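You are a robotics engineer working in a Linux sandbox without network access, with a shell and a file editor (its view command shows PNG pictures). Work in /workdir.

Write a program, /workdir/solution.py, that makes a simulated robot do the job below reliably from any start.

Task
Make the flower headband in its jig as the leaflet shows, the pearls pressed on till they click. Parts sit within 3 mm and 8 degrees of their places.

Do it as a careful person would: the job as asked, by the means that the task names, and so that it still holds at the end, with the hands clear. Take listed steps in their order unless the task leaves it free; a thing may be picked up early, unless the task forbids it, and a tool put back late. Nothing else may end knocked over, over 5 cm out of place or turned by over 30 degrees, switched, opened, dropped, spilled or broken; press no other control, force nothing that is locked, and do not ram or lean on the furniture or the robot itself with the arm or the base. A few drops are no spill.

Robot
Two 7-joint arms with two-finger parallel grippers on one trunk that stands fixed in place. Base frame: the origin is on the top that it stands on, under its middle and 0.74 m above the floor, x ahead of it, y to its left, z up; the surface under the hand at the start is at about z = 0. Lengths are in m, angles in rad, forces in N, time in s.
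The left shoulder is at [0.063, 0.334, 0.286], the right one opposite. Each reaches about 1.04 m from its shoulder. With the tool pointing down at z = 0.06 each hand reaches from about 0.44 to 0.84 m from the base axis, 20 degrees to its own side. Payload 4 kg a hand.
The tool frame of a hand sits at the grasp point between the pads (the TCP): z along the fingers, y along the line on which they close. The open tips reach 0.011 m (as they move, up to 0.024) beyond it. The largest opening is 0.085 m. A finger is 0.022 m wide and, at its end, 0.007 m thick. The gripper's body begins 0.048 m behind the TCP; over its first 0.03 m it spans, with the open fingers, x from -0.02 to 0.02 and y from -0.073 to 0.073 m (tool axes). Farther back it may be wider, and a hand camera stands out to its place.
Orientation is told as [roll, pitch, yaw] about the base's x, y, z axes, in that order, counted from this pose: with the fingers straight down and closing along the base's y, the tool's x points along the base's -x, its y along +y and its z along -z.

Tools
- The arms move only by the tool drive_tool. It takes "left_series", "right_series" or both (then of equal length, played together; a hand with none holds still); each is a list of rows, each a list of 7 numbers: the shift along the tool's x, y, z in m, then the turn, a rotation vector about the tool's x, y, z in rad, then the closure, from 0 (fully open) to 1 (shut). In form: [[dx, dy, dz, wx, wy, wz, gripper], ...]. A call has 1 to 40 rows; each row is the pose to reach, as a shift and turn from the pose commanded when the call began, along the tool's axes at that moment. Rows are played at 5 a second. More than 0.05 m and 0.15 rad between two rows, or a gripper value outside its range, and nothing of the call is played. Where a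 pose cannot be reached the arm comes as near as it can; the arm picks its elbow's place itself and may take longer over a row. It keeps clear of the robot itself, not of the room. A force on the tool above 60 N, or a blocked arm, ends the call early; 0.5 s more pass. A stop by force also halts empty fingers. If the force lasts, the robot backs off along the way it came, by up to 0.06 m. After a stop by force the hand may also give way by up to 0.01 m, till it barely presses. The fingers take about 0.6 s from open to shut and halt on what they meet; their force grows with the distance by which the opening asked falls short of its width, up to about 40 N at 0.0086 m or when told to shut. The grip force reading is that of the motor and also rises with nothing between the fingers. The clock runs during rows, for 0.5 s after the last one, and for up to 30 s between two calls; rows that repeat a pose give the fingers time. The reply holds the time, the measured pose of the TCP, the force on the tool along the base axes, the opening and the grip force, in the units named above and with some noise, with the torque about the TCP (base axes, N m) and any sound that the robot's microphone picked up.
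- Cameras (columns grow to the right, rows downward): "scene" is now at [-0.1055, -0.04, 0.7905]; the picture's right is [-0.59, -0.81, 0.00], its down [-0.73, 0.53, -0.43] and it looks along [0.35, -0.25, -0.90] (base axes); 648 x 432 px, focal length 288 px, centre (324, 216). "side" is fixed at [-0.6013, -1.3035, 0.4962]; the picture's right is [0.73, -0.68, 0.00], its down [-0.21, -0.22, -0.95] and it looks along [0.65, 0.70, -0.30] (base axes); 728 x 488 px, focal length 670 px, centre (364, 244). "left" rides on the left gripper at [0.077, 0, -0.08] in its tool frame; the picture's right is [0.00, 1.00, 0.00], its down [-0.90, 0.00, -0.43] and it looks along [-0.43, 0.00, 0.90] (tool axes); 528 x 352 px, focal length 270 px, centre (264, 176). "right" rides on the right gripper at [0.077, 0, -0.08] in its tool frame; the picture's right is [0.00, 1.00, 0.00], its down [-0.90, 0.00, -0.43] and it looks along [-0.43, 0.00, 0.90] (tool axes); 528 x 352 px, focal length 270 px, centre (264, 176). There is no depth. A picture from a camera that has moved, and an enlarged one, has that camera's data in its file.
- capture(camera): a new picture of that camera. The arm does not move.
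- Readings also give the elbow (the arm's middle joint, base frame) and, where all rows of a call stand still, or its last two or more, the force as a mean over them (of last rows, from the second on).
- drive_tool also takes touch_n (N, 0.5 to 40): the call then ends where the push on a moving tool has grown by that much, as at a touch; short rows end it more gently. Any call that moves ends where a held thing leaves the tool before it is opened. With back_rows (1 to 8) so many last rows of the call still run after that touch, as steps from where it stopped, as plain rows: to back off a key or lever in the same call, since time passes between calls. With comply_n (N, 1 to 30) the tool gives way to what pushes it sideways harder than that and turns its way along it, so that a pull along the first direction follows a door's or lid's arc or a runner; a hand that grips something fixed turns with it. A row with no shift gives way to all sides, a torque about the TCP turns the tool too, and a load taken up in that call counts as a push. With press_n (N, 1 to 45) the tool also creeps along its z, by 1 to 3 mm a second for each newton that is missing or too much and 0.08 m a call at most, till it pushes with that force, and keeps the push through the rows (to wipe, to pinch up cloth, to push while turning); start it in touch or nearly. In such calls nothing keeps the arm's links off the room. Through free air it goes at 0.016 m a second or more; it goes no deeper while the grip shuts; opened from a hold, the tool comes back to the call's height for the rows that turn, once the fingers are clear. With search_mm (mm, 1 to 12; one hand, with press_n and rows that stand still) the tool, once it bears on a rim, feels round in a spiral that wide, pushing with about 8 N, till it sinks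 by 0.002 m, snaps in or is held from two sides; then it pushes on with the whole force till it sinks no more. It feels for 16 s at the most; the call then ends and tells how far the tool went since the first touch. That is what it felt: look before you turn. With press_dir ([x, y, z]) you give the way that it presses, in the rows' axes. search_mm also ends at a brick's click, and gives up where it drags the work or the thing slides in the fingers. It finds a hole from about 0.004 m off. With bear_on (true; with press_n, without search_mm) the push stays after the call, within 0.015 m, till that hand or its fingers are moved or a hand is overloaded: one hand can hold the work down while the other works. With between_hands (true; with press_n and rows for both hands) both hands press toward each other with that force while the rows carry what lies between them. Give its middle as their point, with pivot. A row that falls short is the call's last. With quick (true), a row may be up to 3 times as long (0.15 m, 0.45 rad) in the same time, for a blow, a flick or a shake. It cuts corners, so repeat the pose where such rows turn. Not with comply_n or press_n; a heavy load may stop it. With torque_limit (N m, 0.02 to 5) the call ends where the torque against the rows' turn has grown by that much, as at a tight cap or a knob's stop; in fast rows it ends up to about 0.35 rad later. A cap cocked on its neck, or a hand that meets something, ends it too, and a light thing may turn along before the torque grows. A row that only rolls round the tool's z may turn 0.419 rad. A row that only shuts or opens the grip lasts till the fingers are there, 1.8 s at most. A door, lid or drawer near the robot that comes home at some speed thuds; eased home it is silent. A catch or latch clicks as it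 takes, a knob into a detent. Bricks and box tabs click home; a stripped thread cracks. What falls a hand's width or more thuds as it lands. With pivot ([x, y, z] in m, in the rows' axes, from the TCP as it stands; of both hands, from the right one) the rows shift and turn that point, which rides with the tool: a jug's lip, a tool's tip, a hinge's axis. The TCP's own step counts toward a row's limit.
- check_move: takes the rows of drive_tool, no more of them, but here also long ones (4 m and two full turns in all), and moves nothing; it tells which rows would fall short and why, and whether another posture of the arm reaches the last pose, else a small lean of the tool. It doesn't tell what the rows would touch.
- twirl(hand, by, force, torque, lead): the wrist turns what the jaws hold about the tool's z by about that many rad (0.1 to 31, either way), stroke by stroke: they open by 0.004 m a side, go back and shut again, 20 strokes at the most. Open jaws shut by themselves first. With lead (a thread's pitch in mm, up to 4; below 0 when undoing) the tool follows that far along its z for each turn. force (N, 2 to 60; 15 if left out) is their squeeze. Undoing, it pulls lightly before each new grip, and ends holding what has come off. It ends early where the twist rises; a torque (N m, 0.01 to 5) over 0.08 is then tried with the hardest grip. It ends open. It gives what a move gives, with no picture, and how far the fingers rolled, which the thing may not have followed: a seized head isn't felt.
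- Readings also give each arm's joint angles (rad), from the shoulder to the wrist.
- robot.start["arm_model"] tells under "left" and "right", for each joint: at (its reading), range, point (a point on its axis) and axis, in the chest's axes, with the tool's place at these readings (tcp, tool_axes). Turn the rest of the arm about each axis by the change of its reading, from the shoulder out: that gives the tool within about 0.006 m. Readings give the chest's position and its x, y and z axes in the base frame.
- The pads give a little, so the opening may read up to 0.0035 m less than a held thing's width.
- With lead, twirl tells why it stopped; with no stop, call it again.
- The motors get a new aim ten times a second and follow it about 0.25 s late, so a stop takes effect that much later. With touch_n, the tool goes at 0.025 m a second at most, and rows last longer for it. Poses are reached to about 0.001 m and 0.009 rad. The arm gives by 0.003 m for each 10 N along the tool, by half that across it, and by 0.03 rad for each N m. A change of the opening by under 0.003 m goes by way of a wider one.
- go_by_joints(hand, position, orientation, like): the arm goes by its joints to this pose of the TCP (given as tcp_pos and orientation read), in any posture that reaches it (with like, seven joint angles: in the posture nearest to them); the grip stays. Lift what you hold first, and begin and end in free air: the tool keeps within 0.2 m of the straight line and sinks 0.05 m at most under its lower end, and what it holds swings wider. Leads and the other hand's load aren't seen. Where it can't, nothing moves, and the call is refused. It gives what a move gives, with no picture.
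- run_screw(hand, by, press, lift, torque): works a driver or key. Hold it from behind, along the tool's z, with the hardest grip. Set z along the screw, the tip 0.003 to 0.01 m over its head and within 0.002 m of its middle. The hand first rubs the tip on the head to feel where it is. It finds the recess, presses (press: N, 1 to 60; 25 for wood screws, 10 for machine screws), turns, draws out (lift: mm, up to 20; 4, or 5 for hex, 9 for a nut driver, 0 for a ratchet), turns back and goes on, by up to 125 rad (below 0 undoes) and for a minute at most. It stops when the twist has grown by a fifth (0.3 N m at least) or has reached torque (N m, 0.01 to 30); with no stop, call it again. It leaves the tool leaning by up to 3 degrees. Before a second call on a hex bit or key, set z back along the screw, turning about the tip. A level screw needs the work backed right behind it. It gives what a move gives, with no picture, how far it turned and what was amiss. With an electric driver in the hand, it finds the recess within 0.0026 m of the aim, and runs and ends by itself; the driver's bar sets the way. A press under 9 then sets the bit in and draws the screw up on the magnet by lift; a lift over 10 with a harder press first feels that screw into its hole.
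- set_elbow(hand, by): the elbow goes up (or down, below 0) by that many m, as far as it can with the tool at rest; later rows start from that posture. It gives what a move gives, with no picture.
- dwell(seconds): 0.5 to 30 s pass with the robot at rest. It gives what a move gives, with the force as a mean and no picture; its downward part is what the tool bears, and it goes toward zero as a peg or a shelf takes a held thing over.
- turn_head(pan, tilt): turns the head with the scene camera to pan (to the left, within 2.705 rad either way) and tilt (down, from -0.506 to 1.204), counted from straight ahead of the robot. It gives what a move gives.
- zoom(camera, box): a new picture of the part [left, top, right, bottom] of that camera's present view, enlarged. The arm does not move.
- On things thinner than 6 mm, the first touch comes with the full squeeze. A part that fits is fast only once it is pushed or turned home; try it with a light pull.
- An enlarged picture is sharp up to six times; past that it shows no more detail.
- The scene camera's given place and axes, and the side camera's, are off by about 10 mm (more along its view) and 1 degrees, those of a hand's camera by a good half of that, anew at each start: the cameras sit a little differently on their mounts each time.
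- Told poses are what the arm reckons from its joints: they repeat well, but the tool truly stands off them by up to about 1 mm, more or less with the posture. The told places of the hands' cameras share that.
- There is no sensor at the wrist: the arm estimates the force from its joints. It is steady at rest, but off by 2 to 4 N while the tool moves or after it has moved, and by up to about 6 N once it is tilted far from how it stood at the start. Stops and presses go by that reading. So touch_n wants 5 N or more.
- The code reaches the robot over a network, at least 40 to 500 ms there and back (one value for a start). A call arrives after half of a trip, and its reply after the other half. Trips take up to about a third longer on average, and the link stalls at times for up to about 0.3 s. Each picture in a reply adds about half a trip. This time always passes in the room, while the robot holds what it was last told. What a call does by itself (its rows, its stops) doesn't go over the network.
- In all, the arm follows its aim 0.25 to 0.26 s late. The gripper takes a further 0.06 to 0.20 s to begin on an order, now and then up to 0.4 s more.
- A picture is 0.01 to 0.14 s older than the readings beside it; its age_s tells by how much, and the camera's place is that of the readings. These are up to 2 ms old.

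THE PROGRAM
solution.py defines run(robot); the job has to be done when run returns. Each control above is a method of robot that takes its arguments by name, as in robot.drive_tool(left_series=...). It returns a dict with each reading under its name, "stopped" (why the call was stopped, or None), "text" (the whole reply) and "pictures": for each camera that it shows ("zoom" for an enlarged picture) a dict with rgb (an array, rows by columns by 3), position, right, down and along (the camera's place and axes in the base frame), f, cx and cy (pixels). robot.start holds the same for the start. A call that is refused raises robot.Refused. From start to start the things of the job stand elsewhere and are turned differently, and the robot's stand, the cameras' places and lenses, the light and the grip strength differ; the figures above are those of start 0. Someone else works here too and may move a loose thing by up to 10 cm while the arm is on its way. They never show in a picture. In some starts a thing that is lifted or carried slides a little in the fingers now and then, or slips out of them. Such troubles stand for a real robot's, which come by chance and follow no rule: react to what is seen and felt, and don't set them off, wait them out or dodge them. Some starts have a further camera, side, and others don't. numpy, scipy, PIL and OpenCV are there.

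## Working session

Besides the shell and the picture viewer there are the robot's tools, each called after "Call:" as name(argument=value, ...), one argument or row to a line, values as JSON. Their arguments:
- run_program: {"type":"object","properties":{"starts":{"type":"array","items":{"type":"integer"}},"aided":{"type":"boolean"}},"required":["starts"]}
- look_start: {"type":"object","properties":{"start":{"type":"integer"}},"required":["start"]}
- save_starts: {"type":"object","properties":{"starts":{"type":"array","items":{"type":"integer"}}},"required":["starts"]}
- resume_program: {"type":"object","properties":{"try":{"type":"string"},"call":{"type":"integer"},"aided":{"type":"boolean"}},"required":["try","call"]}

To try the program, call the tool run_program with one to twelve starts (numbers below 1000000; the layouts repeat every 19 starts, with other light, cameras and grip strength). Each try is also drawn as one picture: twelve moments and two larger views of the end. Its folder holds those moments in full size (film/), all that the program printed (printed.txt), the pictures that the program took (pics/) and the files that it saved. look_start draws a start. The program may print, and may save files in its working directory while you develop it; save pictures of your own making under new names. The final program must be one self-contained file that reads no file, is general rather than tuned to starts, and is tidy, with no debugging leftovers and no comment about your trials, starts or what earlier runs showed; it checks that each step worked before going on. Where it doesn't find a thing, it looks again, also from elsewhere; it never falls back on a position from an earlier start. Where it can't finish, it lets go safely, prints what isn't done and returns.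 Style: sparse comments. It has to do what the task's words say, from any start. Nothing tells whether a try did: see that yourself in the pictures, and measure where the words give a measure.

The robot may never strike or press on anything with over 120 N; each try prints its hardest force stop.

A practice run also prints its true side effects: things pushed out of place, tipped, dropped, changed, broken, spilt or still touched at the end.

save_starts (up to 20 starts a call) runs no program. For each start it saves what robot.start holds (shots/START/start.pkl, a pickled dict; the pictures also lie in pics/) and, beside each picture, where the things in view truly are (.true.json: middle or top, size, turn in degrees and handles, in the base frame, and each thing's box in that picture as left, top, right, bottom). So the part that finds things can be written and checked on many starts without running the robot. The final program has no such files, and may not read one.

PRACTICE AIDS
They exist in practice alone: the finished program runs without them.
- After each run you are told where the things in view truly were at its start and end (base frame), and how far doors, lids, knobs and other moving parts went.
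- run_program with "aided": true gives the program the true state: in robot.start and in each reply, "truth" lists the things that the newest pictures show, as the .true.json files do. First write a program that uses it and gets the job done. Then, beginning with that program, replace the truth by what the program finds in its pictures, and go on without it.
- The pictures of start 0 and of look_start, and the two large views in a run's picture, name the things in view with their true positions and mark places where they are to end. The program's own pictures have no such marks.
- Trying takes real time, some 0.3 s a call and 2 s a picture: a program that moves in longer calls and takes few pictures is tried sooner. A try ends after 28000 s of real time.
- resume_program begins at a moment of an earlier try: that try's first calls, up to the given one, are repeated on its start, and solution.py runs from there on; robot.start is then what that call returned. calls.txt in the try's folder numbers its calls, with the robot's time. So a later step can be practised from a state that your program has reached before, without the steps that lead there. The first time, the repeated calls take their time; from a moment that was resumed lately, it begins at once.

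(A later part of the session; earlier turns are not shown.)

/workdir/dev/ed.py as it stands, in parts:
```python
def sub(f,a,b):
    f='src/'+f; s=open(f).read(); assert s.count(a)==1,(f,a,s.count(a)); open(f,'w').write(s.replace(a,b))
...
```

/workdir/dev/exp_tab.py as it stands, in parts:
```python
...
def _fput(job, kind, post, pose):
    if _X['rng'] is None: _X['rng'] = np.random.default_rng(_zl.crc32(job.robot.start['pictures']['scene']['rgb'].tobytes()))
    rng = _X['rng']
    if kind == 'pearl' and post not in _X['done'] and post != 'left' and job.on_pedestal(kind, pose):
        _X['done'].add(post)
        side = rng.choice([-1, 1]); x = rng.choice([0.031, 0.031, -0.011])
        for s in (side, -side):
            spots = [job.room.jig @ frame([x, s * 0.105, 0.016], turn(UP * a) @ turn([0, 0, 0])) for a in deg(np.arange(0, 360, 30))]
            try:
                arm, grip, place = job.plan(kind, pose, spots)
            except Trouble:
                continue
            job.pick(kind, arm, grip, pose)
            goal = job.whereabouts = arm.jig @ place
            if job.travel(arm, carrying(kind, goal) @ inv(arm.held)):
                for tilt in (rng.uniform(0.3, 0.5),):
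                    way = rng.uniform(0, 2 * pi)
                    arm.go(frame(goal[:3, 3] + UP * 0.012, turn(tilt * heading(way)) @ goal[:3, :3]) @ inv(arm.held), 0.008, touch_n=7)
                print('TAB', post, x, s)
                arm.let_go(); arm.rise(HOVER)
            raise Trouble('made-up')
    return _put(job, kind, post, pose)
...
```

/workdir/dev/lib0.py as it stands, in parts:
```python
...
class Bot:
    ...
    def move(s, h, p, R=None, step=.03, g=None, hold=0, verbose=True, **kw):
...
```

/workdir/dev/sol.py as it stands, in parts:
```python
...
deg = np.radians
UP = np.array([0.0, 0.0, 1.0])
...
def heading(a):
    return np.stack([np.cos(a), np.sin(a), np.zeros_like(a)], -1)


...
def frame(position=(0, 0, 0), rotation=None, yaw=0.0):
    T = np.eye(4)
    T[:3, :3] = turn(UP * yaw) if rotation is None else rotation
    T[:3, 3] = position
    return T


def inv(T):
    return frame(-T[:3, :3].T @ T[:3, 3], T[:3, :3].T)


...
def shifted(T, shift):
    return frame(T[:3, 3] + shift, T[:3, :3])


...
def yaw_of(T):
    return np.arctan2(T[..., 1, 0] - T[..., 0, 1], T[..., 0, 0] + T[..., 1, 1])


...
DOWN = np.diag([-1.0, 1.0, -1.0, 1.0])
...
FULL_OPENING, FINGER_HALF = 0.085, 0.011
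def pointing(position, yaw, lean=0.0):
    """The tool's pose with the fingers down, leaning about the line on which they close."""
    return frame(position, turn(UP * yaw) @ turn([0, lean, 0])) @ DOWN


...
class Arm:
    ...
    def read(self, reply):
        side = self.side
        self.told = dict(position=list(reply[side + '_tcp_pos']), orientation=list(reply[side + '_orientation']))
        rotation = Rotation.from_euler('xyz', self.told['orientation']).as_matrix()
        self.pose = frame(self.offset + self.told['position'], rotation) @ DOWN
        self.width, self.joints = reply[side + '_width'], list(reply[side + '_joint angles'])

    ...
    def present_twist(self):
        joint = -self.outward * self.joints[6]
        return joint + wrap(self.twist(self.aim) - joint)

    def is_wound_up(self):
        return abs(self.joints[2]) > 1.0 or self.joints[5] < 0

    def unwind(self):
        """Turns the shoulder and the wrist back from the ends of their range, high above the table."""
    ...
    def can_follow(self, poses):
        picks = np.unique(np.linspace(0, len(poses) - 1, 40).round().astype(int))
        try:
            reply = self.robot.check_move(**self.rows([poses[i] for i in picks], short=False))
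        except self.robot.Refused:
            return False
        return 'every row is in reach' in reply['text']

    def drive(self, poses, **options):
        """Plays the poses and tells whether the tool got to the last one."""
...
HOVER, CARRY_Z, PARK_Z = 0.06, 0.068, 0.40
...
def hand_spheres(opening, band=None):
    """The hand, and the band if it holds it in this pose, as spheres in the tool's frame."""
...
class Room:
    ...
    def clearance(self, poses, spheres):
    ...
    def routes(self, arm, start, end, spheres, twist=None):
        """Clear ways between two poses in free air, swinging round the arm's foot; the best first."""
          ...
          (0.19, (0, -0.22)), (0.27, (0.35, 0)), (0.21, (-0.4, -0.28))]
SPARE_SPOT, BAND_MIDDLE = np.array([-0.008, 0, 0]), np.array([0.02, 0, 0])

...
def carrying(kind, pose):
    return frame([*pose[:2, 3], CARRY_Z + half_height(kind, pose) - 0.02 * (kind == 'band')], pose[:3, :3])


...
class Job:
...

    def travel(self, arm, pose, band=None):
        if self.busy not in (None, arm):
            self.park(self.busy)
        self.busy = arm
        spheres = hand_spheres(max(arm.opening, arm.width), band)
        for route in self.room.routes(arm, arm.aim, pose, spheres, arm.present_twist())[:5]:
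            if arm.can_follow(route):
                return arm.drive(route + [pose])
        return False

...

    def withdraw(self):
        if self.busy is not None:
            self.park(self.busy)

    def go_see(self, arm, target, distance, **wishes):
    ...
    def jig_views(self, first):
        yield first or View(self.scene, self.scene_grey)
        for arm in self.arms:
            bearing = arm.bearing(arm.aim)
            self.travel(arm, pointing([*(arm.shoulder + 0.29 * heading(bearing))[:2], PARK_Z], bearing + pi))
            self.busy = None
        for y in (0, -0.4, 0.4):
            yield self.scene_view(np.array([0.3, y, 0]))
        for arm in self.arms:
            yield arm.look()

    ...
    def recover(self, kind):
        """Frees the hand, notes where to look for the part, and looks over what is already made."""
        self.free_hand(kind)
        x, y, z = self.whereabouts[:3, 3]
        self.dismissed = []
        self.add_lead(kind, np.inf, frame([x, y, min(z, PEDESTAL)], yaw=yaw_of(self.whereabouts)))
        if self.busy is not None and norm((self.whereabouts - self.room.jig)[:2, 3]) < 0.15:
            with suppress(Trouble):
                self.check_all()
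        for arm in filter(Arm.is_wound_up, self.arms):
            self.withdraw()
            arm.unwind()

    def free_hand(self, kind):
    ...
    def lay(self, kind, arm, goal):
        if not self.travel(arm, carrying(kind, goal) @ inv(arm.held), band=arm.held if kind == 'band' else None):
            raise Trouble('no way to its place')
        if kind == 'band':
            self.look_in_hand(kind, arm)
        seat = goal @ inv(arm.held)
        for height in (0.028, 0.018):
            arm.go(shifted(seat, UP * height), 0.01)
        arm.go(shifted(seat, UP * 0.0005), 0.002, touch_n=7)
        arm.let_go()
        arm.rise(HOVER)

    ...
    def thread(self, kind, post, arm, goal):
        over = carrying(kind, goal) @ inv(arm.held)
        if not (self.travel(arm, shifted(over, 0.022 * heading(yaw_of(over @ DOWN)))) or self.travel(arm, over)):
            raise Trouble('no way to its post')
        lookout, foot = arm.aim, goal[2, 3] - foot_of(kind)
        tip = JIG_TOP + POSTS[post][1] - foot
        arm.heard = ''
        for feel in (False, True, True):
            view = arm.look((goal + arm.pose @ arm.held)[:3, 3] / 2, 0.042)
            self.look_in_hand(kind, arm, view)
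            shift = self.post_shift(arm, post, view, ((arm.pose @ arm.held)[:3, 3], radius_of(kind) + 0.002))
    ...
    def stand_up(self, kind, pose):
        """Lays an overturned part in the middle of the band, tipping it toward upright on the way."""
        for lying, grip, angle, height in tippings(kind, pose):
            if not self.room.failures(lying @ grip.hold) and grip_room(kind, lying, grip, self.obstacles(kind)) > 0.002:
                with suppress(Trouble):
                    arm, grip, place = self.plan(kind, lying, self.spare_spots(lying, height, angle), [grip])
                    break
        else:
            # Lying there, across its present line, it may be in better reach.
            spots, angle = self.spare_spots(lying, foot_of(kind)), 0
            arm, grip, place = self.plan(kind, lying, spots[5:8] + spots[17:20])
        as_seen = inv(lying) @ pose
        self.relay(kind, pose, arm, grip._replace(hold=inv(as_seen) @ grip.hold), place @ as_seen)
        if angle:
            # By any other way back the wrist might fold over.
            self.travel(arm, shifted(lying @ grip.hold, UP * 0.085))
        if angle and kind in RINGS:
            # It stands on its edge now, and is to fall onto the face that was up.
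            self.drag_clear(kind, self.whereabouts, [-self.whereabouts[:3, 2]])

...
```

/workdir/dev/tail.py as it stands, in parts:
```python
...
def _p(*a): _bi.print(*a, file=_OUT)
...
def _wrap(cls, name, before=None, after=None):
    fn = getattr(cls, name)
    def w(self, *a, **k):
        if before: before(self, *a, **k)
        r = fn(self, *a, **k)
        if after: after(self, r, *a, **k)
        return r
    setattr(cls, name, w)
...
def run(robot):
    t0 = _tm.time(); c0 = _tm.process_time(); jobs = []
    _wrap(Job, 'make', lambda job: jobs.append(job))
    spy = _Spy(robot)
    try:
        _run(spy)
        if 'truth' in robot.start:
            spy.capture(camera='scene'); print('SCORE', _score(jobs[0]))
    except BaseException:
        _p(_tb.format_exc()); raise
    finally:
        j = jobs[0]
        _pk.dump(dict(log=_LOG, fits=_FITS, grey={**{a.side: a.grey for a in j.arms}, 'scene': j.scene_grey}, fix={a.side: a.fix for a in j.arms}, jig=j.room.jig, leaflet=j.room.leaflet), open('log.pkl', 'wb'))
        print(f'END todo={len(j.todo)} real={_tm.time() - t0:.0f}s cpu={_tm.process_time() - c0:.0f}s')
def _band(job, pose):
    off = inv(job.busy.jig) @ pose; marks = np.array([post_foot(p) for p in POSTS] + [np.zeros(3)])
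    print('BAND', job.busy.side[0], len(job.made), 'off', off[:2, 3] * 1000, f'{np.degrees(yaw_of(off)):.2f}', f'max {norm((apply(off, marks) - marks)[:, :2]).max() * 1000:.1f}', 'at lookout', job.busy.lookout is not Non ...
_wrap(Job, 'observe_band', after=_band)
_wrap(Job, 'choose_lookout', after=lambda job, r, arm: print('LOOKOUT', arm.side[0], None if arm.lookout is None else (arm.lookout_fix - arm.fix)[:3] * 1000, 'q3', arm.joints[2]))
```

```bash
cd /workdir; export OMP_NUM_THREADS=1; rm -rf src_v8; cp -r src src_v8; cat > dev/e9.py <<'EOF'
import sys; sys.path.insert(0,'dev')
from ed import *
s = open('src/f_job.py').read()
a = s.index("    def travel(self, arm, pose, band=None):")
b = s.index("    def withdraw(self):")
s = s[:a] + '''    def move(self, arm, pose, band=None):
        spheres = hand_spheres(max(arm.opening, arm.width), band)
        for route in self.room.routes(arm, arm.aim, pose, spheres, arm.present_twist())[:5]:
            if arm.can_follow(route):
                return arm.drive(route + [pose])
        return False

    def travel(self, arm, pose):
        """Takes an empty hand there; the other arm makes room."""
        if arm is not self.busy:
            self.withdraw()
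        if arm is not self.busy or arm.is_wound_up():
            self.face(arm, pose)
        return self.move(arm, pose)

    def perch(self, arm, wanted):
        """Raises the hand close by its shoulder, as near to the wanted bearing as there is room."""
        twist = np.clip(arm.present_twist(), -1.2, 1.2)
        for bearing in sorted(arm.outward * PERCHES, key=lambda bearing: abs(bearing - wanted)):
            pose = pointing([*(arm.shoulder + 0.29 * heading(bearing))[:2], PARK_Z], bearing + twist + pi)
            if self.room.clearance(pose[None], hand_spheres(FULL_OPENING))[0] > 0.03 and self.move(arm, pose):
                return

    def face(self, arm, pose):
        """The shoulder lags on long swings: sets the arm afresh toward its work."""
        self.busy = arm
        self.perch(arm, arm.bearing(frame(pose[:3, 3])))
        arm.unwind()

    def park(self, arm):
        self.perch(arm, arm.outward * PERCHES[0])
        self.busy = None

''' + s[b:]
open('src/f_job.py','w').write(s)
sub('f_job.py', "SPARE_SPOT, BAND_MIDDLE =", "PERCHES = deg([110, 80, 50, 20, -10, -25, -40, -55])\nSPARE_SPOT, BAND_MIDDLE =")
sub('f_job.py', """            self.travel(arm, pointing([*(arm.shoulder + 0.29 * heading(bearing))[:2], PARK_Z], bearing + pi))
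            self.busy = None
""", """            self.move(arm, pointing([*(arm.shoulder + 0.29 * heading(bearing))[:2], PARK_Z], bearing + pi))
""")
sub('f_job.py', """            if self.busy not in (None, arm):
                self.park(self.busy)
            hover""", """            if arm is not self.busy:
                self.withdraw()
            elif arm.is_wound_up():
                self.face(arm, pick)
            hover""")
sub('f_job.py', """        for arm in filter(Arm.is_wound_up, self.arms):
            self.withdraw()
            arm.unwind()
""", """        if self.busy is not None:
            self.face(self.busy, self.whereabouts)
""")
sub('f_job.py', "if not self.travel(arm, carrying(kind, goal) @ inv(arm.held), band=", "if not self.move(arm, carrying(kind, goal) @ inv(arm.held), band=")
sub('f_job.py', "if not (self.travel(arm, shifted(over, 0.022 * heading(yaw_of(over @ DOWN)))) or self.travel(arm, over)):", "if not (self.move(arm, shifted(over, 0.022 * heading(yaw_of(over @ DOWN)))) or self.move(arm, over)):")
sub('f_job.py', "            self.travel(arm, shifted(lying @ grip.hold, UP * 0.085))", "            self.move(arm, shifted(lying @ grip.hold, UP * 0.085))")
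sub('d_arm.py', "abs(self.joints[2]) > 1.0", "abs(self.joints[2]) > 1.8")
EOF
python3 dev/e9.py; grep -n "travel(\|\.move(" src/*.py; sed -i 's/job.travel(arm, carrying/job.move(arm, carrying/' dev/exp_tab.py
cat >> dev/tail.py <<'EOF'
_S['faces'] = 0
def _faced(job, r, arm, pose): _S['faces'] += 1; _p('  faced', arm.side, _sys._getframe(2).f_code.co_name, np.array(arm.joints))
_wrap(Job, 'face', after=_faced)
EOF
sed -i "s/print(f'END todo={len(j.todo)} /print(f'END todo={len(j.todo)} faces={_S[\"faces\"]} /" dev/tail.py; grep -n "END todo" dev/tail.py
# band lines go to the log only
sed -i "s/^    print('BAND'/    _p('BAND'/; s/after=lambda job, r, arm: print('LOOKOUT'/after=lambda job, r, arm: _p('LOOKOUT'/" dev/tail.py
sh dev/build.sh dev; python3 -m pyflakes dev/sol.py 2>/dev/null; python3 -c "import ast;ast.parse(open('solution.py').read())"
```

```text
src/f_job.py:85:    def travel(self, arm, pose):
src/f_job.py:91:        return self.move(arm, pose)
src/f_job.py:98:            if self.room.clearance(pose[None], hand_spheres(FULL_OPENING))[0] > 0.03 and self.move(arm, pose):
src/f_job.py:117:        return any(self.travel(arm, pose) for _, pose in self.room.viewpoints(arm, target, distance, **wishes)[:8])
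src/f_job.py:141:            self.move(arm, pointing([*(arm.shoulder + 0.29 * heading(bearing))[:2], PARK_Z], bearing + pi))
src/f_job.py:434:        if not self.travel(arm, shifted(pose @ grip.hold, UP * HOVER)):
src/f_job.py:471:        if not self.move(arm, carrying(kind, goal) @ inv(arm.held), band=arm.held if kind == 'band' else None):
src/f_job.py:508:        if not (self.move(arm, shifted(over, 0.022 * heading(yaw_of(over @ DOWN)))) or self.move(arm, over)):
src/f_job.py:587:        if self.travel(arm, shifted(top, UP * HOVER)) and arm.go(shifted(top, UP * 0.012), 0.015):
src/f_job.py:611:            self.move(arm, shifted(lying @ grip.hold, UP * 0.085))
src/f_job.py:635:        if arm.lookout is None or not self.travel(arm, arm.lookout):
100:        print(f'END todo={len(j.todo)} faces={_S["faces"]} real={_tm.time() - t0:.0f}s cpu={_tm.process_time() - c0:.0f}s')
```

Call:
run_program(
  starts=[19,20,21,22,23,24,25,26,27,28,29,30],
  aided=true,
)

```text
start 19: the program ran to its end; ended at 468 s after 350 calls; force stops 0; side effects: none; picture: runs/029_start19/film.png
truly, at the start (base frame, m): headband middle [0.228, -0.189, 0.019], turned 165.0 degrees; leaf ring middle [0.179, -0.692, 0.023], turned -118.0 degrees; large petal ring middle [0.087, -0.72, 0.023], turned -118.0 degrees; small petal ring middle [0.211, -0.632, 0.023], turned -118.0 degrees; medium petal ring middle [0.15, -0.6, 0.023], turned -118.0 degrees; small petal ring middle [0.148, -0.752, 0.023], turned -118.0 degrees; medium petal ring middle [0.27, -0.663, 0.023], turned -118.0 degrees; small petal ring middle [0.118, -0.66, 0.023], turned -118.0 degrees; snap pearl middle [0.404, -0.217, 0.027], turned 88.0 degrees; snap pearl middle [0.403, -0.267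, 0.027], turned 88.0 degrees; snap pearl middle [0.401, -0.317, 0.027], turned 88.0 degrees; petal board middle [0.177, -0.691, 0.013], turned -118.0 degrees; screw finial middle [0.382, 0.015, 0.03], turned 90.0 degrees; round bead middle [0.382, 0.065, 0.028], turned -90.0 degrees; barrel bead middle [0.334, 0.015, 0.028], turned -90.0 degrees; round bead middle [0.382, 0.115, 0.028], turned -90.0 degrees
truly, at the end (base frame, m): headband middle [0.292, -0.474, 0.031], turned -90.0 degrees; leaf ring middle [0.348, -0.474, 0.029], turned -90.0 degrees; large petal ring middle [0.347, -0.474, 0.035], turned -30.0 degrees; small petal ring middle [0.347, -0.474, 0.041], turned -91.0 degrees; medium petal ring middle [0.325, -0.421, 0.029], turned -91.0 degrees; small petal ring middle [0.325, -0.42, 0.035], turned -29.0 degrees; medium petal ring middle [0.325, -0.528, 0.029], turned -90.0 degrees; small petal ring middle [0.326, -0.528, 0.035], turned -90.0 degrees; snap pearl middle [0.326, -0.421, 0.045], turned 58.0 degrees; snap pearl middle [0.347, -0.474, 0.051], turned 59.0 degrees; snap pearl middle [0.326, -0.528, 0.045], turned 43.0 degrees
#350 SCORE ban 1.1/-0/-0/0; blu 1.2/-0/-0/0; pur 0.9/-0/-1/0; gre 0.8/-0/-0/0; yel 0.3/-0/-0/0; yel 1.5/-0/1/0; pin 0.9/-0/-0/0; whi 0.9/-0/-1/0; pea 0.3/-0/0/0; pea 0.3/-0/0/0; pea 0.9/-0/0/0
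#350 END todo=0 faces=2 real=867s cpu=35s

start 20: the program ran to its end; ended at 592 s after 387 calls; force stops 0; side effects: none; picture: runs/029_start20/film.png
truly, at the start (base frame, m): headband middle [0.192, 0.153, 0.019], turned 77.0 degrees; leaf ring middle [0.284, -0.327, 0.023], turned -97.0 degrees; large petal ring middle [0.207, -0.386, 0.023], turned -97.0 degrees; small petal ring middle [0.293, -0.26, 0.023], turned -97.0 degrees; medium petal ring middle [0.225, -0.251, 0.023], turned -97.0 degrees; small petal ring middle [0.276, -0.395, 0.023], turned -97.0 degrees; medium petal ring middle [0.359, -0.268, 0.023], turned -97.0 degrees; small petal ring middle [0.216, -0.319, 0.023], turned -97.0 degrees; snap pearl middle [0.39, 0.101, 0.027], turned 100.0 degrees; snap pearl middle [0.399, 0.052, 0.027], turned 100.0 degrees; leaflet middle [0.549, -0.103, 0.133], turned -87.0 degrees; pearl board middle [0.39, 0.101, 0.012], turned -80.0 degrees; petal board middle [0.281, -0.327, 0.013], turned -97.0 degrees
truly, at the end (base frame, m): headband middle [0.291, -0.075, 0.031], turned -90.0 degrees; leaf ring middle [0.347, -0.074, 0.029], turned -89.0 degrees; large petal ring middle [0.347, -0.074, 0.035], turned -90.0 degrees; small petal ring middle [0.347, -0.075, 0.041], turned -90.0 degrees; medium petal ring middle [0.325, -0.021, 0.029], turned -89.0 degrees; small petal ring middle [0.325, -0.021, 0.035], turned -89.0 degrees; medium petal ring middle [0.325, -0.128, 0.029], turned -90.0 degrees; small petal ring middle [0.325, -0.128, 0.035], turned -90.0 degrees; snap pearl middle [0.325, -0.128, 0.045], turned 70.0 degrees; snap pearl middle [0.346, -0.075, 0.051], turned 101.0 degrees; snap pearl middle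 [0.325, -0.021, 0.045], turned 115.0 degrees
#387 SCORE ban 2.9/0/0/0; blu 2.2/0/0/0; pur 2.3/0/1/0; gre 2.0/0/1/0; yel 2.2/0/0/0; yel 2.3/0/1/0; pin 2.0/0/0/0; whi 1.9/0/0/0; pea 56.3/6/0/0; pea 2.3/0/0/0; pea 2.9/0/0/0
#387 END todo=0 faces=3 real=961s cpu=40s

start 21: the program ran to its end; ended at 638 s after 479 calls; force stops 0; side effects: none; picture: runs/029_start21/film.png
truly, at the start (base frame, m): headband middle [0.204, -0.163, 0.019], turned -158.0 degrees; leaf ring middle [0.193, -0.685, 0.023], turned -120.0 degrees; large petal ring middle [0.099, -0.71, 0.023], turned -120.0 degrees; small petal ring middle [0.227, -0.626, 0.023], turned -120.0 degrees; medium petal ring middle [0.167, -0.592, 0.023], turned -120.0 degrees; small petal ring middle [0.159, -0.744, 0.023], turned -120.0 degrees; medium petal ring middle [0.285, -0.66, 0.023], turned -120.0 degrees; small petal ring middle [0.133, -0.651, 0.023], turned -120.0 degrees; snap pearl middle [0.497, -0.204, 0.027], turned 62.0 degrees; snap pearl middle [0.473, -0.248, 0.027], turned 62.0 degrees; snap pearl middle [0.45, -0.292, 0.027], turned 62.0 degrees; petal board middle [0.19, -0.684, 0.013], turned -120.0 degrees; screw finial middle [0.382, 0.015, 0.03], turned 90.0 degrees; round bead middle [0.382, 0.065, 0.028], turned -90.0 degrees; barrel bead middle [0.334, 0.015, 0.028], turned -90.0 degrees; round bead middle [0.382, 0.115, 0.028], turned -90.0 degrees
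truly, at the end (base frame, m): headband middle [0.292, -0.475, 0.031], turned -90.0 degrees; leaf ring middle [0.348, -0.475, 0.029], turned -90.0 degrees; large petal ring middle [0.347, -0.475, 0.035], turned -90.0 degrees; small petal ring middle [0.348, -0.476, 0.041], turned -91.0 degrees; medium petal ring middle [0.326, -0.421, 0.029], turned -90.0 degrees; small petal ring middle [0.325, -0.422, 0.035], turned -30.0 degrees; medium petal ring middle [0.326, -0.528, 0.029], turned -90.0 degrees; small petal ring middle [0.326, -0.528, 0.035], turned -90.0 degrees; snap pearl middle [0.347, -0.475, 0.051], turned 8.0 degrees; snap pearl middle [0.326, -0.529, 0.045], turned 17.0 degrees; snap pearl middle [0.325, -0.422, 0.045], turned 33.0 degrees
#294 pearl (left): it slipped out of the fingers; looking again
#385 found pearl at [179.91 119.98  -4.34] tilt 99 (true 100, off [-0.06  0.82 -0.34])
#438 found pearl at [-10.82  -2.86   7.  ] tilt 0 (true 0, off [0.34 0.79 0.  ])
#479 SCORE ban 0.7/-0/-0/0; blu 0.5/-0/-0/0; pur 0.5/-0/-0/0; gre 1.1/-0/-0/0; yel 0.5/-0/-0/0; yel 1.3/-0/-0/0; pin 0.8/-0/-0/0; whi 1.9/-0/-1/0; pea 1.3/-0/0/0; pea 1.3/-0/0/0; pea 0.8/-0/0/0
#479 END todo=0 faces=4 real=1100s cpu=53s

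start 22: the program ran to its end; ended at 536 s after 389 calls; force stops 0; side effects: none; picture: runs/029_start22/film.png
truly, at the start (base frame, m): headband middle [0.206, 0.189, 0.019], turned -152.0 degrees; leaf ring middle [0.312, -0.352, 0.023], turned -119.0 degrees; large petal ring middle [0.219, -0.378, 0.023], turned -119.0 degrees; small petal ring middle [0.345, -0.293, 0.023], turned -119.0 degrees; medium petal ring middle [0.285, -0.259, 0.023], turned -119.0 degrees; small petal ring middle [0.279, -0.412, 0.023], turned -119.0 degrees; medium petal ring middle [0.404, -0.325, 0.023], turned -119.0 degrees; small petal ring middle [0.252, -0.319, 0.023], turned -119.0 degrees; snap pearl middle [0.41, 0.208, 0.027], turned 91.0 degrees; snap pearl middle [0.411, 0.158, 0.027], turned 91.0 degrees; snap pearl middle [0.412, 0.108, 0.027], turned 91.0 degrees; leaflet middle [0.593, -0.003, 0.133], turned -80.0 degrees; pearl board middle [0.411, 0.158, 0.012], turned -89.0 degrees; petal board middle [0.309, -0.351, 0.013], turned -119.0 degrees; screw finial middle [0.382, 0.415, 0.03], turned 90.0 degrees; barrel bead middle [0.334, 0.415, 0.028], turned -90.0 degrees
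truly, at the end (base frame, m): headband middle [0.292, -0.074, 0.031], turned -90.0 degrees; leaf ring middle [0.347, -0.074, 0.029], turned -135.0 degrees; large petal ring middle [0.347, -0.074, 0.035], turned -90.0 degrees; small petal ring middle [0.346, -0.074, 0.041], turned -90.0 degrees; medium petal ring middle [0.325, -0.021, 0.029], turned -90.0 degrees; small petal ring middle [0.325, -0.02, 0.035], turned -29.0 degrees; medium petal ring middle [0.325, -0.128, 0.029], turned -90.0 degrees; small petal ring middle [0.325, -0.128, 0.035], turned -90.0 degrees; snap pearl middle [0.325, -0.021, 0.045], turned 62.0 degrees; snap pearl middle [0.347, -0.074, 0.051], turned 106.0 degrees; snap pearl middle [0.325, -0.128, 0.045], turned 77.0 degrees
#389 SCORE ban 1.3/0/-0/0; blu 0.5/0/-0/0; pur 0.7/0/-0/0; gre 1.2/0/-0/0; yel 0.5/0/-0/0; yel 1.6/0/1/0; pin 1.2/0/-0/0; whi 1.0/0/-0/0; pea 0.5/0/0/0; pea 0.7/0/0/0; pea 1.2/0/0/0
#389 END todo=0 faces=5 real=885s cpu=34s

start 23: the program ran to its end; ended at 490 s after 401 calls; force stops 0; side effects: none; picture: runs/029_start23/film.png
truly, at the start (base frame, m): headband middle [0.196, 0.304, 0.019], turned -1.0 degrees; leaf ring middle [0.312, -0.243, 0.023], turned -107.0 degrees; large petal ring middle [0.226, -0.287, 0.023], turned -107.0 degrees; small petal ring middle [0.332, -0.178, 0.023], turned -107.0 degrees; medium petal ring middle [0.266, -0.157, 0.023], turned -107.0 degrees; small petal ring middle [0.292, -0.308, 0.023], turned -107.0 degrees; medium petal ring middle [0.396, -0.198, 0.023], turned -107.0 degrees; small petal ring middle [0.246, -0.222, 0.023], turned -107.0 degrees; snap pearl middle [0.373, 0.237, 0.027], turned 104.0 degrees; snap pearl middle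 [0.385, 0.189, 0.027], turned 104.0 degrees; snap pearl middle [0.398, 0.141, 0.027], turned 104.0 degrees; leaflet middle [0.584, 0.058, 0.133], turned -93.0 degrees; pearl board middle [0.385, 0.189, 0.012], turned -76.0 degrees; petal board middle [0.309, -0.242, 0.013], turned -107.0 degrees; screw finial middle [0.382, 0.515, 0.03], turned 90.0 degrees; barrel bead middle [0.334, 0.515, 0.028], turned -90.0 degrees
truly, at the end (base frame, m): headband middle [0.293, 0.025, 0.031], turned -90.0 degrees; leaf ring middle [0.348, 0.025, 0.029], turned -44.0 degrees; large petal ring middle [0.348, 0.025, 0.035], turned -89.0 degrees; small petal ring middle [0.348, 0.025, 0.041], turned -89.0 degrees; medium petal ring middle [0.326, 0.079, 0.029], turned -90.0 degrees; small petal ring middle [0.326, 0.079, 0.035], turned -90.0 degrees; medium petal ring middle [0.326, -0.028, 0.029], turned -90.0 degrees; small petal ring middle [0.326, -0.028, 0.035], turned -90.0 degrees; snap pearl middle [0.326, -0.028, 0.045], turned 74.0 degrees; snap pearl middle [0.326, 0.079, 0.045], turned 89.0 degrees; snap pearl middle [0.348, 0.025, 0.051], turned 89.0 degrees
#381 straightened blue right
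#401 SCORE ban 1.2/-0/-0/0; blu 0.5/-0/-0/0; pur 1.1/-0/-0/0; gre 1.5/-0/1/0; yel 0.5/-0/-0/0; yel 1.1/-0/-0/0; pin 1.5/-0/1/0; whi 1.5/-0/1/0; pea 0.5/-0/0/0; pea 1.1/-0/0/0; pea 1.5/-0/0/0
#401 END todo=0 faces=4 real=870s cpu=36s

start 24: the program ran to its end; ended at 461 s after 384 calls; force stops 0; side effects: none; picture: runs/029_start24/film.png
truly, at the start (base frame, m): headband middle [0.235, 0.299, 0.019], turned -4.0 degrees; leaf ring middle [0.159, -0.142, 0.023], turned -87.0 degrees; large petal ring middle [0.093, -0.213, 0.023], turned -87.0 degrees; small petal ring middle [0.156, -0.074, 0.023], turned -87.0 degrees; medium petal ring middle [0.087, -0.077, 0.023], turned -87.0 degrees; small petal ring middle [0.162, -0.21, 0.023], turned -87.0 degrees; medium petal ring middle [0.223, -0.071, 0.023], turned -87.0 degrees; small petal ring middle [0.09, -0.145, 0.023], turned -87.0 degrees; snap pearl middle [0.36, 0.332, 0.027], turned 90.0 degrees; snap pearl middle [0.36, 0.282, 0.027], turned 90.0 degrees; snap pearl middle [0.36, 0.232, 0.027], turned 90.0 degrees; leaflet middle [0.54, 0.073, 0.133], turned -87.0 degrees; leaflet middle [0.563, 0.83, 0.133], turned -90.0 degrees; pearl board middle [0.36, 0.282, 0.012], turned -90.0 degrees; bead board middle [0.26, 0.615, 0.013], turned -90.0 degrees; petal board middle [0.156, -0.142, 0.013], turned -87.0 degrees
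truly, at the end (base frame, m): headband middle [0.241, 0.075, 0.031], turned -91.0 degrees; leaf ring middle [0.297, 0.075, 0.029], turned -91.0 degrees; large petal ring middle [0.296, 0.075, 0.035], turned -91.0 degrees; small petal ring middle [0.296, 0.074, 0.041], turned -46.0 degrees; medium petal ring middle [0.275, 0.128, 0.029], turned -20.0 degrees; small petal ring middle [0.275, 0.128, 0.035], turned -31.0 degrees; medium petal ring middle [0.274, 0.021, 0.029], turned -91.0 degrees; small petal ring middle [0.274, 0.021, 0.035], turned -31.0 degrees; snap pearl middle [0.274, 0.021, 0.045], turned 31.0 degrees; snap pearl middle [0.275, 0.128, 0.045], turned 59.0 degrees; snap pearl middle [0.296, 0.074, 0.051], turned 60.0 degrees; round bead middle [0.188, 0.565, 0.028], turned -90.0 degrees
#384 SCORE ban 0.9/-0/-0/0; blu 1.4/-0/-0/0; pur 1.3/-0/-1/0; gre 1.3/-0/-0/0; yel 1.4/-0/-0/0; yel 1.3/-0/-0/0; pin 0.6/-0/-0/0; whi 1.6/-0/-0/0; pea 1.4/-0/0/0; pea 1.3/-0/0/0; pea 1.6/-0/0/0
#384 END todo=0 faces=4 real=851s cpu=35s

start 25: the program ran to its end; ended at 461 s after 374 calls; force stops 0; side effects: none; picture: runs/029_start25/film.png
truly, at the start (base frame, m): headband middle [0.031, -0.169, 0.019], turned -139.0 degrees; leaf ring middle [0.388, -0.39, 0.023], turned -40.0 degrees; large petal ring middle [0.396, -0.486, 0.023], turned -40.0 degrees; small petal ring middle [0.336, -0.346, 0.023], turned -40.0 degrees; medium petal ring middle [0.292, -0.399, 0.023], turned -40.0 degrees; small petal ring middle [0.44, -0.433, 0.023], turned -40.0 degrees; medium petal ring middle [0.379, -0.295, 0.023], turned -40.0 degrees; small petal ring middle [0.344, -0.443, 0.023], turned -40.0 degrees; snap pearl middle [0.053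, 0.149, 0.027], turned 148.0 degrees; snap pearl middle [0.096, 0.123, 0.027], turned 148.0 degrees; snap pearl middle [0.138, 0.096, 0.027], turned 148.0 degrees; leaflet middle [0.393, 0.151, 0.133], turned -54.0 degrees; petal board middle [0.386, -0.392, 0.013], turned -40.0 degrees
truly, at the end (base frame, m): headband middle [0.259, -0.129, 0.031], turned -46.0 degrees; leaf ring middle [0.299, -0.091, 0.029], turned 45.0 degrees; large petal ring middle [0.298, -0.09, 0.035], turned 15.0 degrees; small petal ring middle [0.298, -0.091, 0.041], turned -1.0 degrees; medium petal ring middle [0.246, -0.068, 0.029], turned 27.0 degrees; small petal ring middle [0.245, -0.068, 0.035], turned 15.0 degrees; medium petal ring middle [0.32, -0.144, 0.029], turned -46.0 degrees; small petal ring middle [0.32, -0.144, 0.035], turned 15.0 degrees; snap pearl middle [0.245, -0.068, 0.045], turned 118.0 degrees; snap pearl middle [0.298, -0.091, 0.051], turned 102.0 degrees; snap pearl middle [0.32, -0.144, 0.045], turned 103.0 degrees; leaflet middle [0.393, 0.151, 0.133], turned -54.0 degrees
#374 SCORE ban 0.4/-0/-1/0; blu 0.6/-0/-1/0; pur 1.5/-0/0/0; gre 1.6/-0/0/0; yel 0.6/-0/0/0; yel 0.6/-0/0/0; pin 0.5/-0/0/0; whi 0.8/-0/-1/0; pea 0.6/-0/0/0; pea 0.6/-0/0/0; pea 0.8/-0/0/0
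#374 END todo=0 faces=4 real=875s cpu=33s

start 26: the program ran to its end; ended at 454 s after 381 calls; force stops 0; side effects: none; picture: runs/029_start26/film.png
truly, at the start (base frame, m): headband middle [0.214, 0.283, 0.019], turned 155.0 degrees; leaf ring middle [0.278, -0.249, 0.023], turned -82.0 degrees; large petal ring middle [0.219, -0.326, 0.023], turned -82.0 degrees; small petal ring middle [0.269, -0.181, 0.023], turned -82.0 degrees; medium petal ring middle [0.2, -0.191, 0.023], turned -82.0 degrees; small petal ring middle [0.287, -0.316, 0.023], turned -82.0 degrees; medium petal ring middle [0.335, -0.172, 0.023], turned -82.0 degrees; small petal ring middle [0.209, -0.258, 0.023], turned -82.0 degrees; snap pearl middle [0.384, 0.349, 0.027], turned 99.0 degrees; snap pearl middle [0.391, 0.3, 0.027], turned 99.0 degrees; snap pearl middle [0.399, 0.25, 0.027], turned 99.0 degrees; pearl board middle [0.391, 0.3, 0.012], turned -81.0 degrees; leaflet middle [0.57, 0.017, 0.133], turned -80.0 degrees; petal board middle [0.275, -0.249, 0.013], turned -82.0 degrees; screw finial middle [0.382, 0.515, 0.03], turned 90.0 degrees; round bead middle [0.382, 0.565, 0.028], turned -90.0 degrees
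truly, at the end (base frame, m): headband middle [0.292, 0.025, 0.031], turned -89.0 degrees; leaf ring middle [0.347, 0.025, 0.029], turned -90.0 degrees; large petal ring middle [0.347, 0.025, 0.035], turned -30.0 degrees; small petal ring middle [0.346, 0.025, 0.041], turned -45.0 degrees; medium petal ring middle [0.324, 0.079, 0.029], turned -18.0 degrees; small petal ring middle [0.326, -0.029, 0.035], turned -90.0 degrees; medium petal ring middle [0.326, -0.028, 0.029], turned -90.0 degrees; small petal ring middle [0.324, 0.078, 0.035], turned -30.0 degrees; snap pearl middle [0.325, 0.078, 0.045], turned 54.0 degrees; snap pearl middle [0.347, 0.025, 0.051], turned 53.0 degrees; snap pearl middle [0.326, -0.029, 0.045], turned 54.0 degrees
#381 SCORE ban 1.3/-0/1/0; blu 0.5/-0/-0/0; pur 1.7/-0/-0/0; gre 1.1/-0/-0/0; yel 1.5/-0/-0/0; yel 2.2/-0/-0/0; pin 1.1/-0/-0/0; whi 1.7/-0/-0/0; pea 1.5/-0/0/0; pea 1.6/-0/0/0; pea 1.1/-0/0/0
#381 END todo=0 faces=4 real=813s cpu=33s

start 27: the program ran to its end; ended at 1294 s after 977 calls; force stops 0; side effects: none; picture: runs/029_start27/film.png
truly, at the start (base frame, m): headband middle [0.19, -0.104, 0.019], turned 43.0 degrees; leaf ring middle [0.238, -0.635, 0.023], turned -115.0 degrees; large petal ring middle [0.147, -0.668, 0.023], turned -115.0 degrees; small petal ring middle [0.267, -0.574, 0.023], turned -115.0 degrees; medium petal ring middle [0.204, -0.545, 0.023], turned -115.0 degrees; small petal ring middle [0.21, -0.697, 0.023], turned -115.0 degrees; medium petal ring middle [0.328, -0.602, 0.023], turned -115.0 degrees; small petal ring middle [0.176, -0.606, 0.023], turned -115.0 degrees; snap pearl middle [0.432, -0.095, 0.027], turned 96.0 degrees; snap pearl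 middle [0.437, -0.144, 0.027], turned 96.0 degrees; snap pearl middle [0.442, -0.194, 0.027], turned 96.0 degrees; pearl board middle [0.437, -0.144, 0.012], turned -84.0 degrees; screw finial middle [0.382, 0.115, 0.03], turned 90.0 degrees; barrel bead middle [0.334, 0.115, 0.028], turned -90.0 degrees; spacer bead middle [0.286, 0.115, 0.024], turned -90.0 degrees; round bead middle [0.382, 0.165, 0.028], turned -90.0 degrees
truly, at the end (base frame, m): headband middle [0.291, -0.375, 0.031], turned -91.0 degrees; leaf ring middle [0.347, -0.376, 0.029], turned -93.0 degrees; large petal ring middle [0.347, -0.376, 0.035], turned -30.0 degrees; small petal ring middle [0.347, -0.376, 0.041], turned -90.0 degrees; medium petal ring middle [0.325, -0.322, 0.029], turned -92.0 degrees; small petal ring middle [0.325, -0.322, 0.035], turned -30.0 degrees; medium petal ring middle [0.325, -0.429, 0.029], turned -15.0 degrees; small petal ring middle [0.325, -0.429, 0.035], turned 93.0 degrees; snap pearl middle [0.324, -0.429, 0.045], turned 34.0 degrees; snap pearl middle [0.346, -0.376, 0.051], turned 68.0 degrees; snap pearl middle [0.326, -0.322, 0.045], turned 84.0 degrees
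rs; looking again
#147 straightened band jig
#176 blue (right): it slipped out of the fingers; looking again
#198 found blue at [ 55.51 -55.21  30.25] tilt 51 (true 50, off [ 1.   -0.38 -0.75])
#204 dragged blue at [ 55.51 -55.21  30.25] tilt 51 (true 0, off [ 4.    0.62 13.25]) way [-0.5  -0.87  0.  ]
#223 found blue at [ 53.3  -56.32  17.08] tilt 0 (true 0, off [ 1.8  -0.49  0.08])
#256 dragged blue at [-8.  0. 19.] tilt 90 (true 180, off [-1.43 12.91 16.  ]) way [-0.5  -0.87  0.  ]
#274 straightened band jig
#292 found blue at [ -5.76 -13.12   3.  ] tilt 0 (true 180, off [ 0.79 -0.21  0.  ])
#332 dragged blue at [-8.  0. 19.] tilt 90 (true 63, off [ 6.57 -5.09 -0.  ]) way [-0.  1. -0.]
#351 found blue at [-16.35   9.65   3.  ] tilt 0 (true 0, off [1.24 0.57 0.  ])
#414 green (middle): it slipped out of the fingers; looking again
#437 straightened band jig
#452 found green at [  41.34 -158.68   -9.  ] tilt 0 (true 0, off [ 1.7  -0.84  0.  ])
#490 yellow (right): it slipped out of the fingers; looking again
#515 straightened band jig
#541 found yellow at [ 32.07 -38.8   12.48] tilt 57 (true 58, off [ 1.58  0.06 -0.52])
#547 dragged yellow at [ 32.07 -38.8   12.48] tilt 57 (true 82, off [ 5.58 -2.94 -0.52]) way [-0.87  0.5  -0.  ]
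#571 straightened band jig
#597 found yellow at [ 27.16 -32.5   12.91] tilt 90 (true 90, off [ 1.69 -0.64 -0.09])
#604 dragged yellow at [ 27.16 -32.5   12.91] tilt 90 (true 180, off [ 8.69 -4.64  9.91]) way [-0.71  0.71 -0.  ]
#622 found yellow at [ 20.   -28.25   3.  ] tilt 0 (true 180, off [ 1.53 -0.38  0.  ])
#628 dragged yellow at [ 20.   -28.25   3.  ] tilt 0 (true 180, off [ 10.53 -15.38   0.  ]) way [-0.5   0.87 -0.  ]
#646 found yellow at [ 10.37 -12.05   3.  ] tilt 0 (true 180, off [ 0.92 -0.17  0.  ])
#679 dragged yellow at [-8. -0. 16.] tilt 90 (true 0, off [ 0.57  9.91 13.  ]) way [-0.5  -0.87  0.  ]
#704 found yellow at [-7.19 -9.92  3.  ] tilt 0 (true 0, off [ 1.36 -0.01  0.  ])
#714 yellow (right): the fingers did not get it; looking again
#732 found yellow at [ -8.16 -14.91   3.  ] tilt 0 (true 0, off [1.39 0.   0.  ])
#742 yellow (right): it slipped out of the fingers; looking again
#761 found yellow at [-12.66 -18.45   3.  ] tilt 0 (true 0, off [ 1.88 -0.53  0.  ])
#958 straightened band jig
#977 SCORE ban 2.6/0/-1/0; blu 1.9/0/3/0; pur 2.1/0/-2/0; gre 1.8/0/-3/0; yel 1.9/0/3/0; yel 2.1/0/0/0; pin 1.8/0/0/0; whi 1.8/0/0/0; pea 2.9/0/0/0; pea 1.1/0/0/0; pea 2.7/0/0/0
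#977 END todo=0 faces=24 real=1830s cpu=109s

start 28: the program ran to its end; ended at 572 s after 424 calls; force stops 0; side effects: none; picture: runs/029_start28/film.png
truly, at the start (base frame, m): headband middle [0.133, 0.145, 0.019], turned -18.0 degrees; leaf ring middle [0.299, -0.363, 0.023], turned -95.0 degrees; large petal ring middle [0.224, -0.424, 0.023], turned -95.0 degrees; small petal ring middle [0.305, -0.295, 0.023], turned -95.0 degrees; medium petal ring middle [0.236, -0.289, 0.023], turned -95.0 degrees; small petal ring middle [0.293, -0.431, 0.023], turned -95.0 degrees; medium petal ring middle [0.372, -0.301, 0.023], turned -95.0 degrees; small petal ring middle [0.23, -0.357, 0.023], turned -95.0 degrees; snap pearl middle [0.372, 0.198, 0.027], turned 91.0 degrees; snap pearl middle [0.373, 0.148, 0.027], turned 91.0 degrees; snap pearl middle [0.373, 0.098, 0.027], turned 91.0 degrees; leaflet middle [0.572, -0.146, 0.133], turned -101.0 degrees; petal board middle [0.296, -0.363, 0.013], turned -95.0 degrees; pearl board middle [0.373, 0.148, 0.012], turned -89.0 degrees
truly, at the end (base frame, m): headband middle [0.292, -0.075, 0.031], turned -90.0 degrees; leaf ring middle [0.347, -0.075, 0.029], turned -90.0 degrees; large petal ring middle [0.347, -0.076, 0.035], turned -30.0 degrees; small petal ring middle [0.347, -0.076, 0.041], turned -46.0 degrees; medium petal ring middle [0.326, -0.022, 0.029], turned -89.0 degrees; small petal ring middle [0.326, -0.022, 0.035], turned -31.0 degrees; medium petal ring middle [0.326, -0.129, 0.029], turned -160.0 degrees; small petal ring middle [0.325, -0.129, 0.035], turned -90.0 degrees; snap pearl middle [0.325, -0.128, 0.045], turned 78.0 degrees; snap pearl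 middle [0.326, -0.022, 0.045], turned 90.0 degrees; snap pearl middle [0.347, -0.075, 0.051], turned 75.0 degrees
#404 straightened band jig
#424 SCORE ban 0.6/-0/0/0; blu 1.0/-0/2/0; pur 0.7/-0/1/0; gre 0.8/-0/0/0; yel 0.2/-0/0/0; yel 0.7/-0/-1/0; pin 0.3/-0/0/0; whi 0.3/-0/-1/0; pea 1.2/-0/0/0; pea 0.7/-0/0/0; pea 0.8/-0/0/0
#424 END todo=0 faces=9 real=938s cpu=36s

start 29: the program ran to its end; ended at 562 s after 401 calls; force stops 0; side effects: none; picture: runs/029_start29/film.png
truly, at the start (base frame, m): headband middle [0.173, 0.173, 0.019], turned -176.0 degrees; leaf ring middle [0.315, -0.465, 0.023], turned -122.0 degrees; large petal ring middle [0.221, -0.486, 0.023], turned -122.0 degrees; small petal ring middle [0.351, -0.407, 0.023], turned -122.0 degrees; medium petal ring middle [0.292, -0.371, 0.023], turned -122.0 degrees; small petal ring middle [0.279, -0.523, 0.023], turned -122.0 degrees; medium petal ring middle [0.408, -0.442, 0.023], turned -122.0 degrees; small petal ring middle [0.256, -0.429, 0.023], turned -122.0 degrees; snap pearl middle [0.394, 0.011, 0.027], turned 101.0 degrees; snap pearl middle [0.403, -0.038, 0.027], turned 101.0 degrees; snap pearl middle [0.413, -0.087, 0.027], turned 101.0 degrees; leaflet middle [0.599, -0.232, 0.133], turned -96.0 degrees; petal board middle [0.313, -0.463, 0.013], turned -122.0 degrees; pearl board middle [0.403, -0.038, 0.012], turned -79.0 degrees
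truly, at the end (base frame, m): headband middle [0.292, -0.174, 0.031], turned -90.0 degrees; leaf ring middle [0.347, -0.174, 0.029], turned -45.0 degrees; large petal ring middle [0.347, -0.174, 0.035], turned -30.0 degrees; small petal ring middle [0.347, -0.174, 0.041], turned -91.0 degrees; medium petal ring middle [0.325, -0.121, 0.029], turned -90.0 degrees; small petal ring middle [0.325, -0.121, 0.035], turned -30.0 degrees; medium petal ring middle [0.326, -0.228, 0.029], turned -91.0 degrees; small petal ring middle [0.325, -0.227, 0.035], turned -91.0 degrees; snap pearl middle [0.325, -0.228, 0.045], turned 71.0 degrees; snap pearl middle [0.347, -0.174, 0.051], turned 86.0 degrees; snap pearl middle [0.325, -0.121, 0.045], turned 101.0 degrees
#184 yellow (right): it has slid too far up the fingers; looking again
#207 found yellow at [-8.08 -1.16  3.  ] tilt 0 (true 0, off [-0.07  0.55  0.  ])
#401 SCORE ban 0.2/-0/-0/0; blu 0.8/-0/-1/0; pur 0.7/-0/-0/0; gre 0.4/-0/-0/0; yel 0.9/-0/-1/0; yel 0.7/-0/-0/0; pin 0.4/-0/-0/0; whi 0.4/-0/-1/0; pea 1.1/-0/0/0; pea 0.7/-0/0/0; pea 0.4/-0/0/0
#401 END todo=0 faces=3 real=921s cpu=37s

start 30: the program ran to its end; ended at 457 s after 365 calls; force stops 0; side effects: none; picture: runs/029_start30/film.png
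truly, at the start (base frame, m): headband middle [0.249, 0.43, 0.019], turned -56.0 degrees; leaf ring middle [0.196, -0.134, 0.023], turned -72.0 degrees; large petal ring middle [0.152, -0.22, 0.023], turned -72.0 degrees; small petal ring middle [0.175, -0.069, 0.023], turned -72.0 degrees; medium petal ring middle [0.11, -0.091, 0.023], turned -72.0 degrees; small petal ring middle [0.218, -0.198, 0.023], turned -72.0 degrees; medium petal ring middle [0.239, -0.048, 0.023], turned -72.0 degrees; small petal ring middle [0.131, -0.155, 0.023], turned -72.0 degrees; snap pearl middle [0.395, 0.447, 0.027], turned 98.0 degrees; snap pearl middle [0.402, 0.397, 0.027], turned 98.0 degrees; snap pearl middle [0.409, 0.348, 0.027], turned 98.0 degrees; screw finial middle [0.382, 0.615, 0.03], turned 90.0 degrees; barrel bead middle [0.334, 0.615, 0.028], turned -90.0 degrees; round bead middle [0.382, 0.665, 0.028], turned -90.0 degrees; leaflet middle [0.556, 0.076, 0.133], turned -87.0 degrees; spacer bead middle [0.334, 0.665, 0.024], turned -90.0 degrees
truly, at the end (base frame, m): headband middle [0.292, 0.126, 0.031], turned -90.0 degrees; leaf ring middle [0.347, 0.126, 0.029], turned -45.0 degrees; large petal ring middle [0.347, 0.125, 0.035], turned -29.0 degrees; small petal ring middle [0.347, 0.126, 0.041], turned -45.0 degrees; medium petal ring middle [0.325, 0.18, 0.029], turned -19.0 degrees; small petal ring middle [0.325, 0.179, 0.035], turned -30.0 degrees; medium petal ring middle [0.325, 0.072, 0.029], turned -18.0 degrees; small petal ring middle [0.325, 0.072, 0.035], turned -30.0 degrees; snap pearl middle [0.325, 0.179, 0.045], turned 53.0 degrees; snap pearl middle [0.325, 0.072, 0.045], turned 37.0 degrees; snap pearl middle [0.347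, 0.125, 0.051], turned 52.0 degrees
#365 SCORE ban 0.1/0/-0/0; blu 0.6/0/-0/0; pur 0.7/0/-1/0; gre 0.1/0/-0/0; yel 0.6/0/-0/0; yel 0.5/0/-0/0; pin 0.9/0/1/0; whi 0.1/0/-0/0; pea 0.6/0/0/0; pea 0.5/0/0/0; pea 0.9/0/0/0
#365 END todo=0 faces=2 real=845s cpu=33s
```

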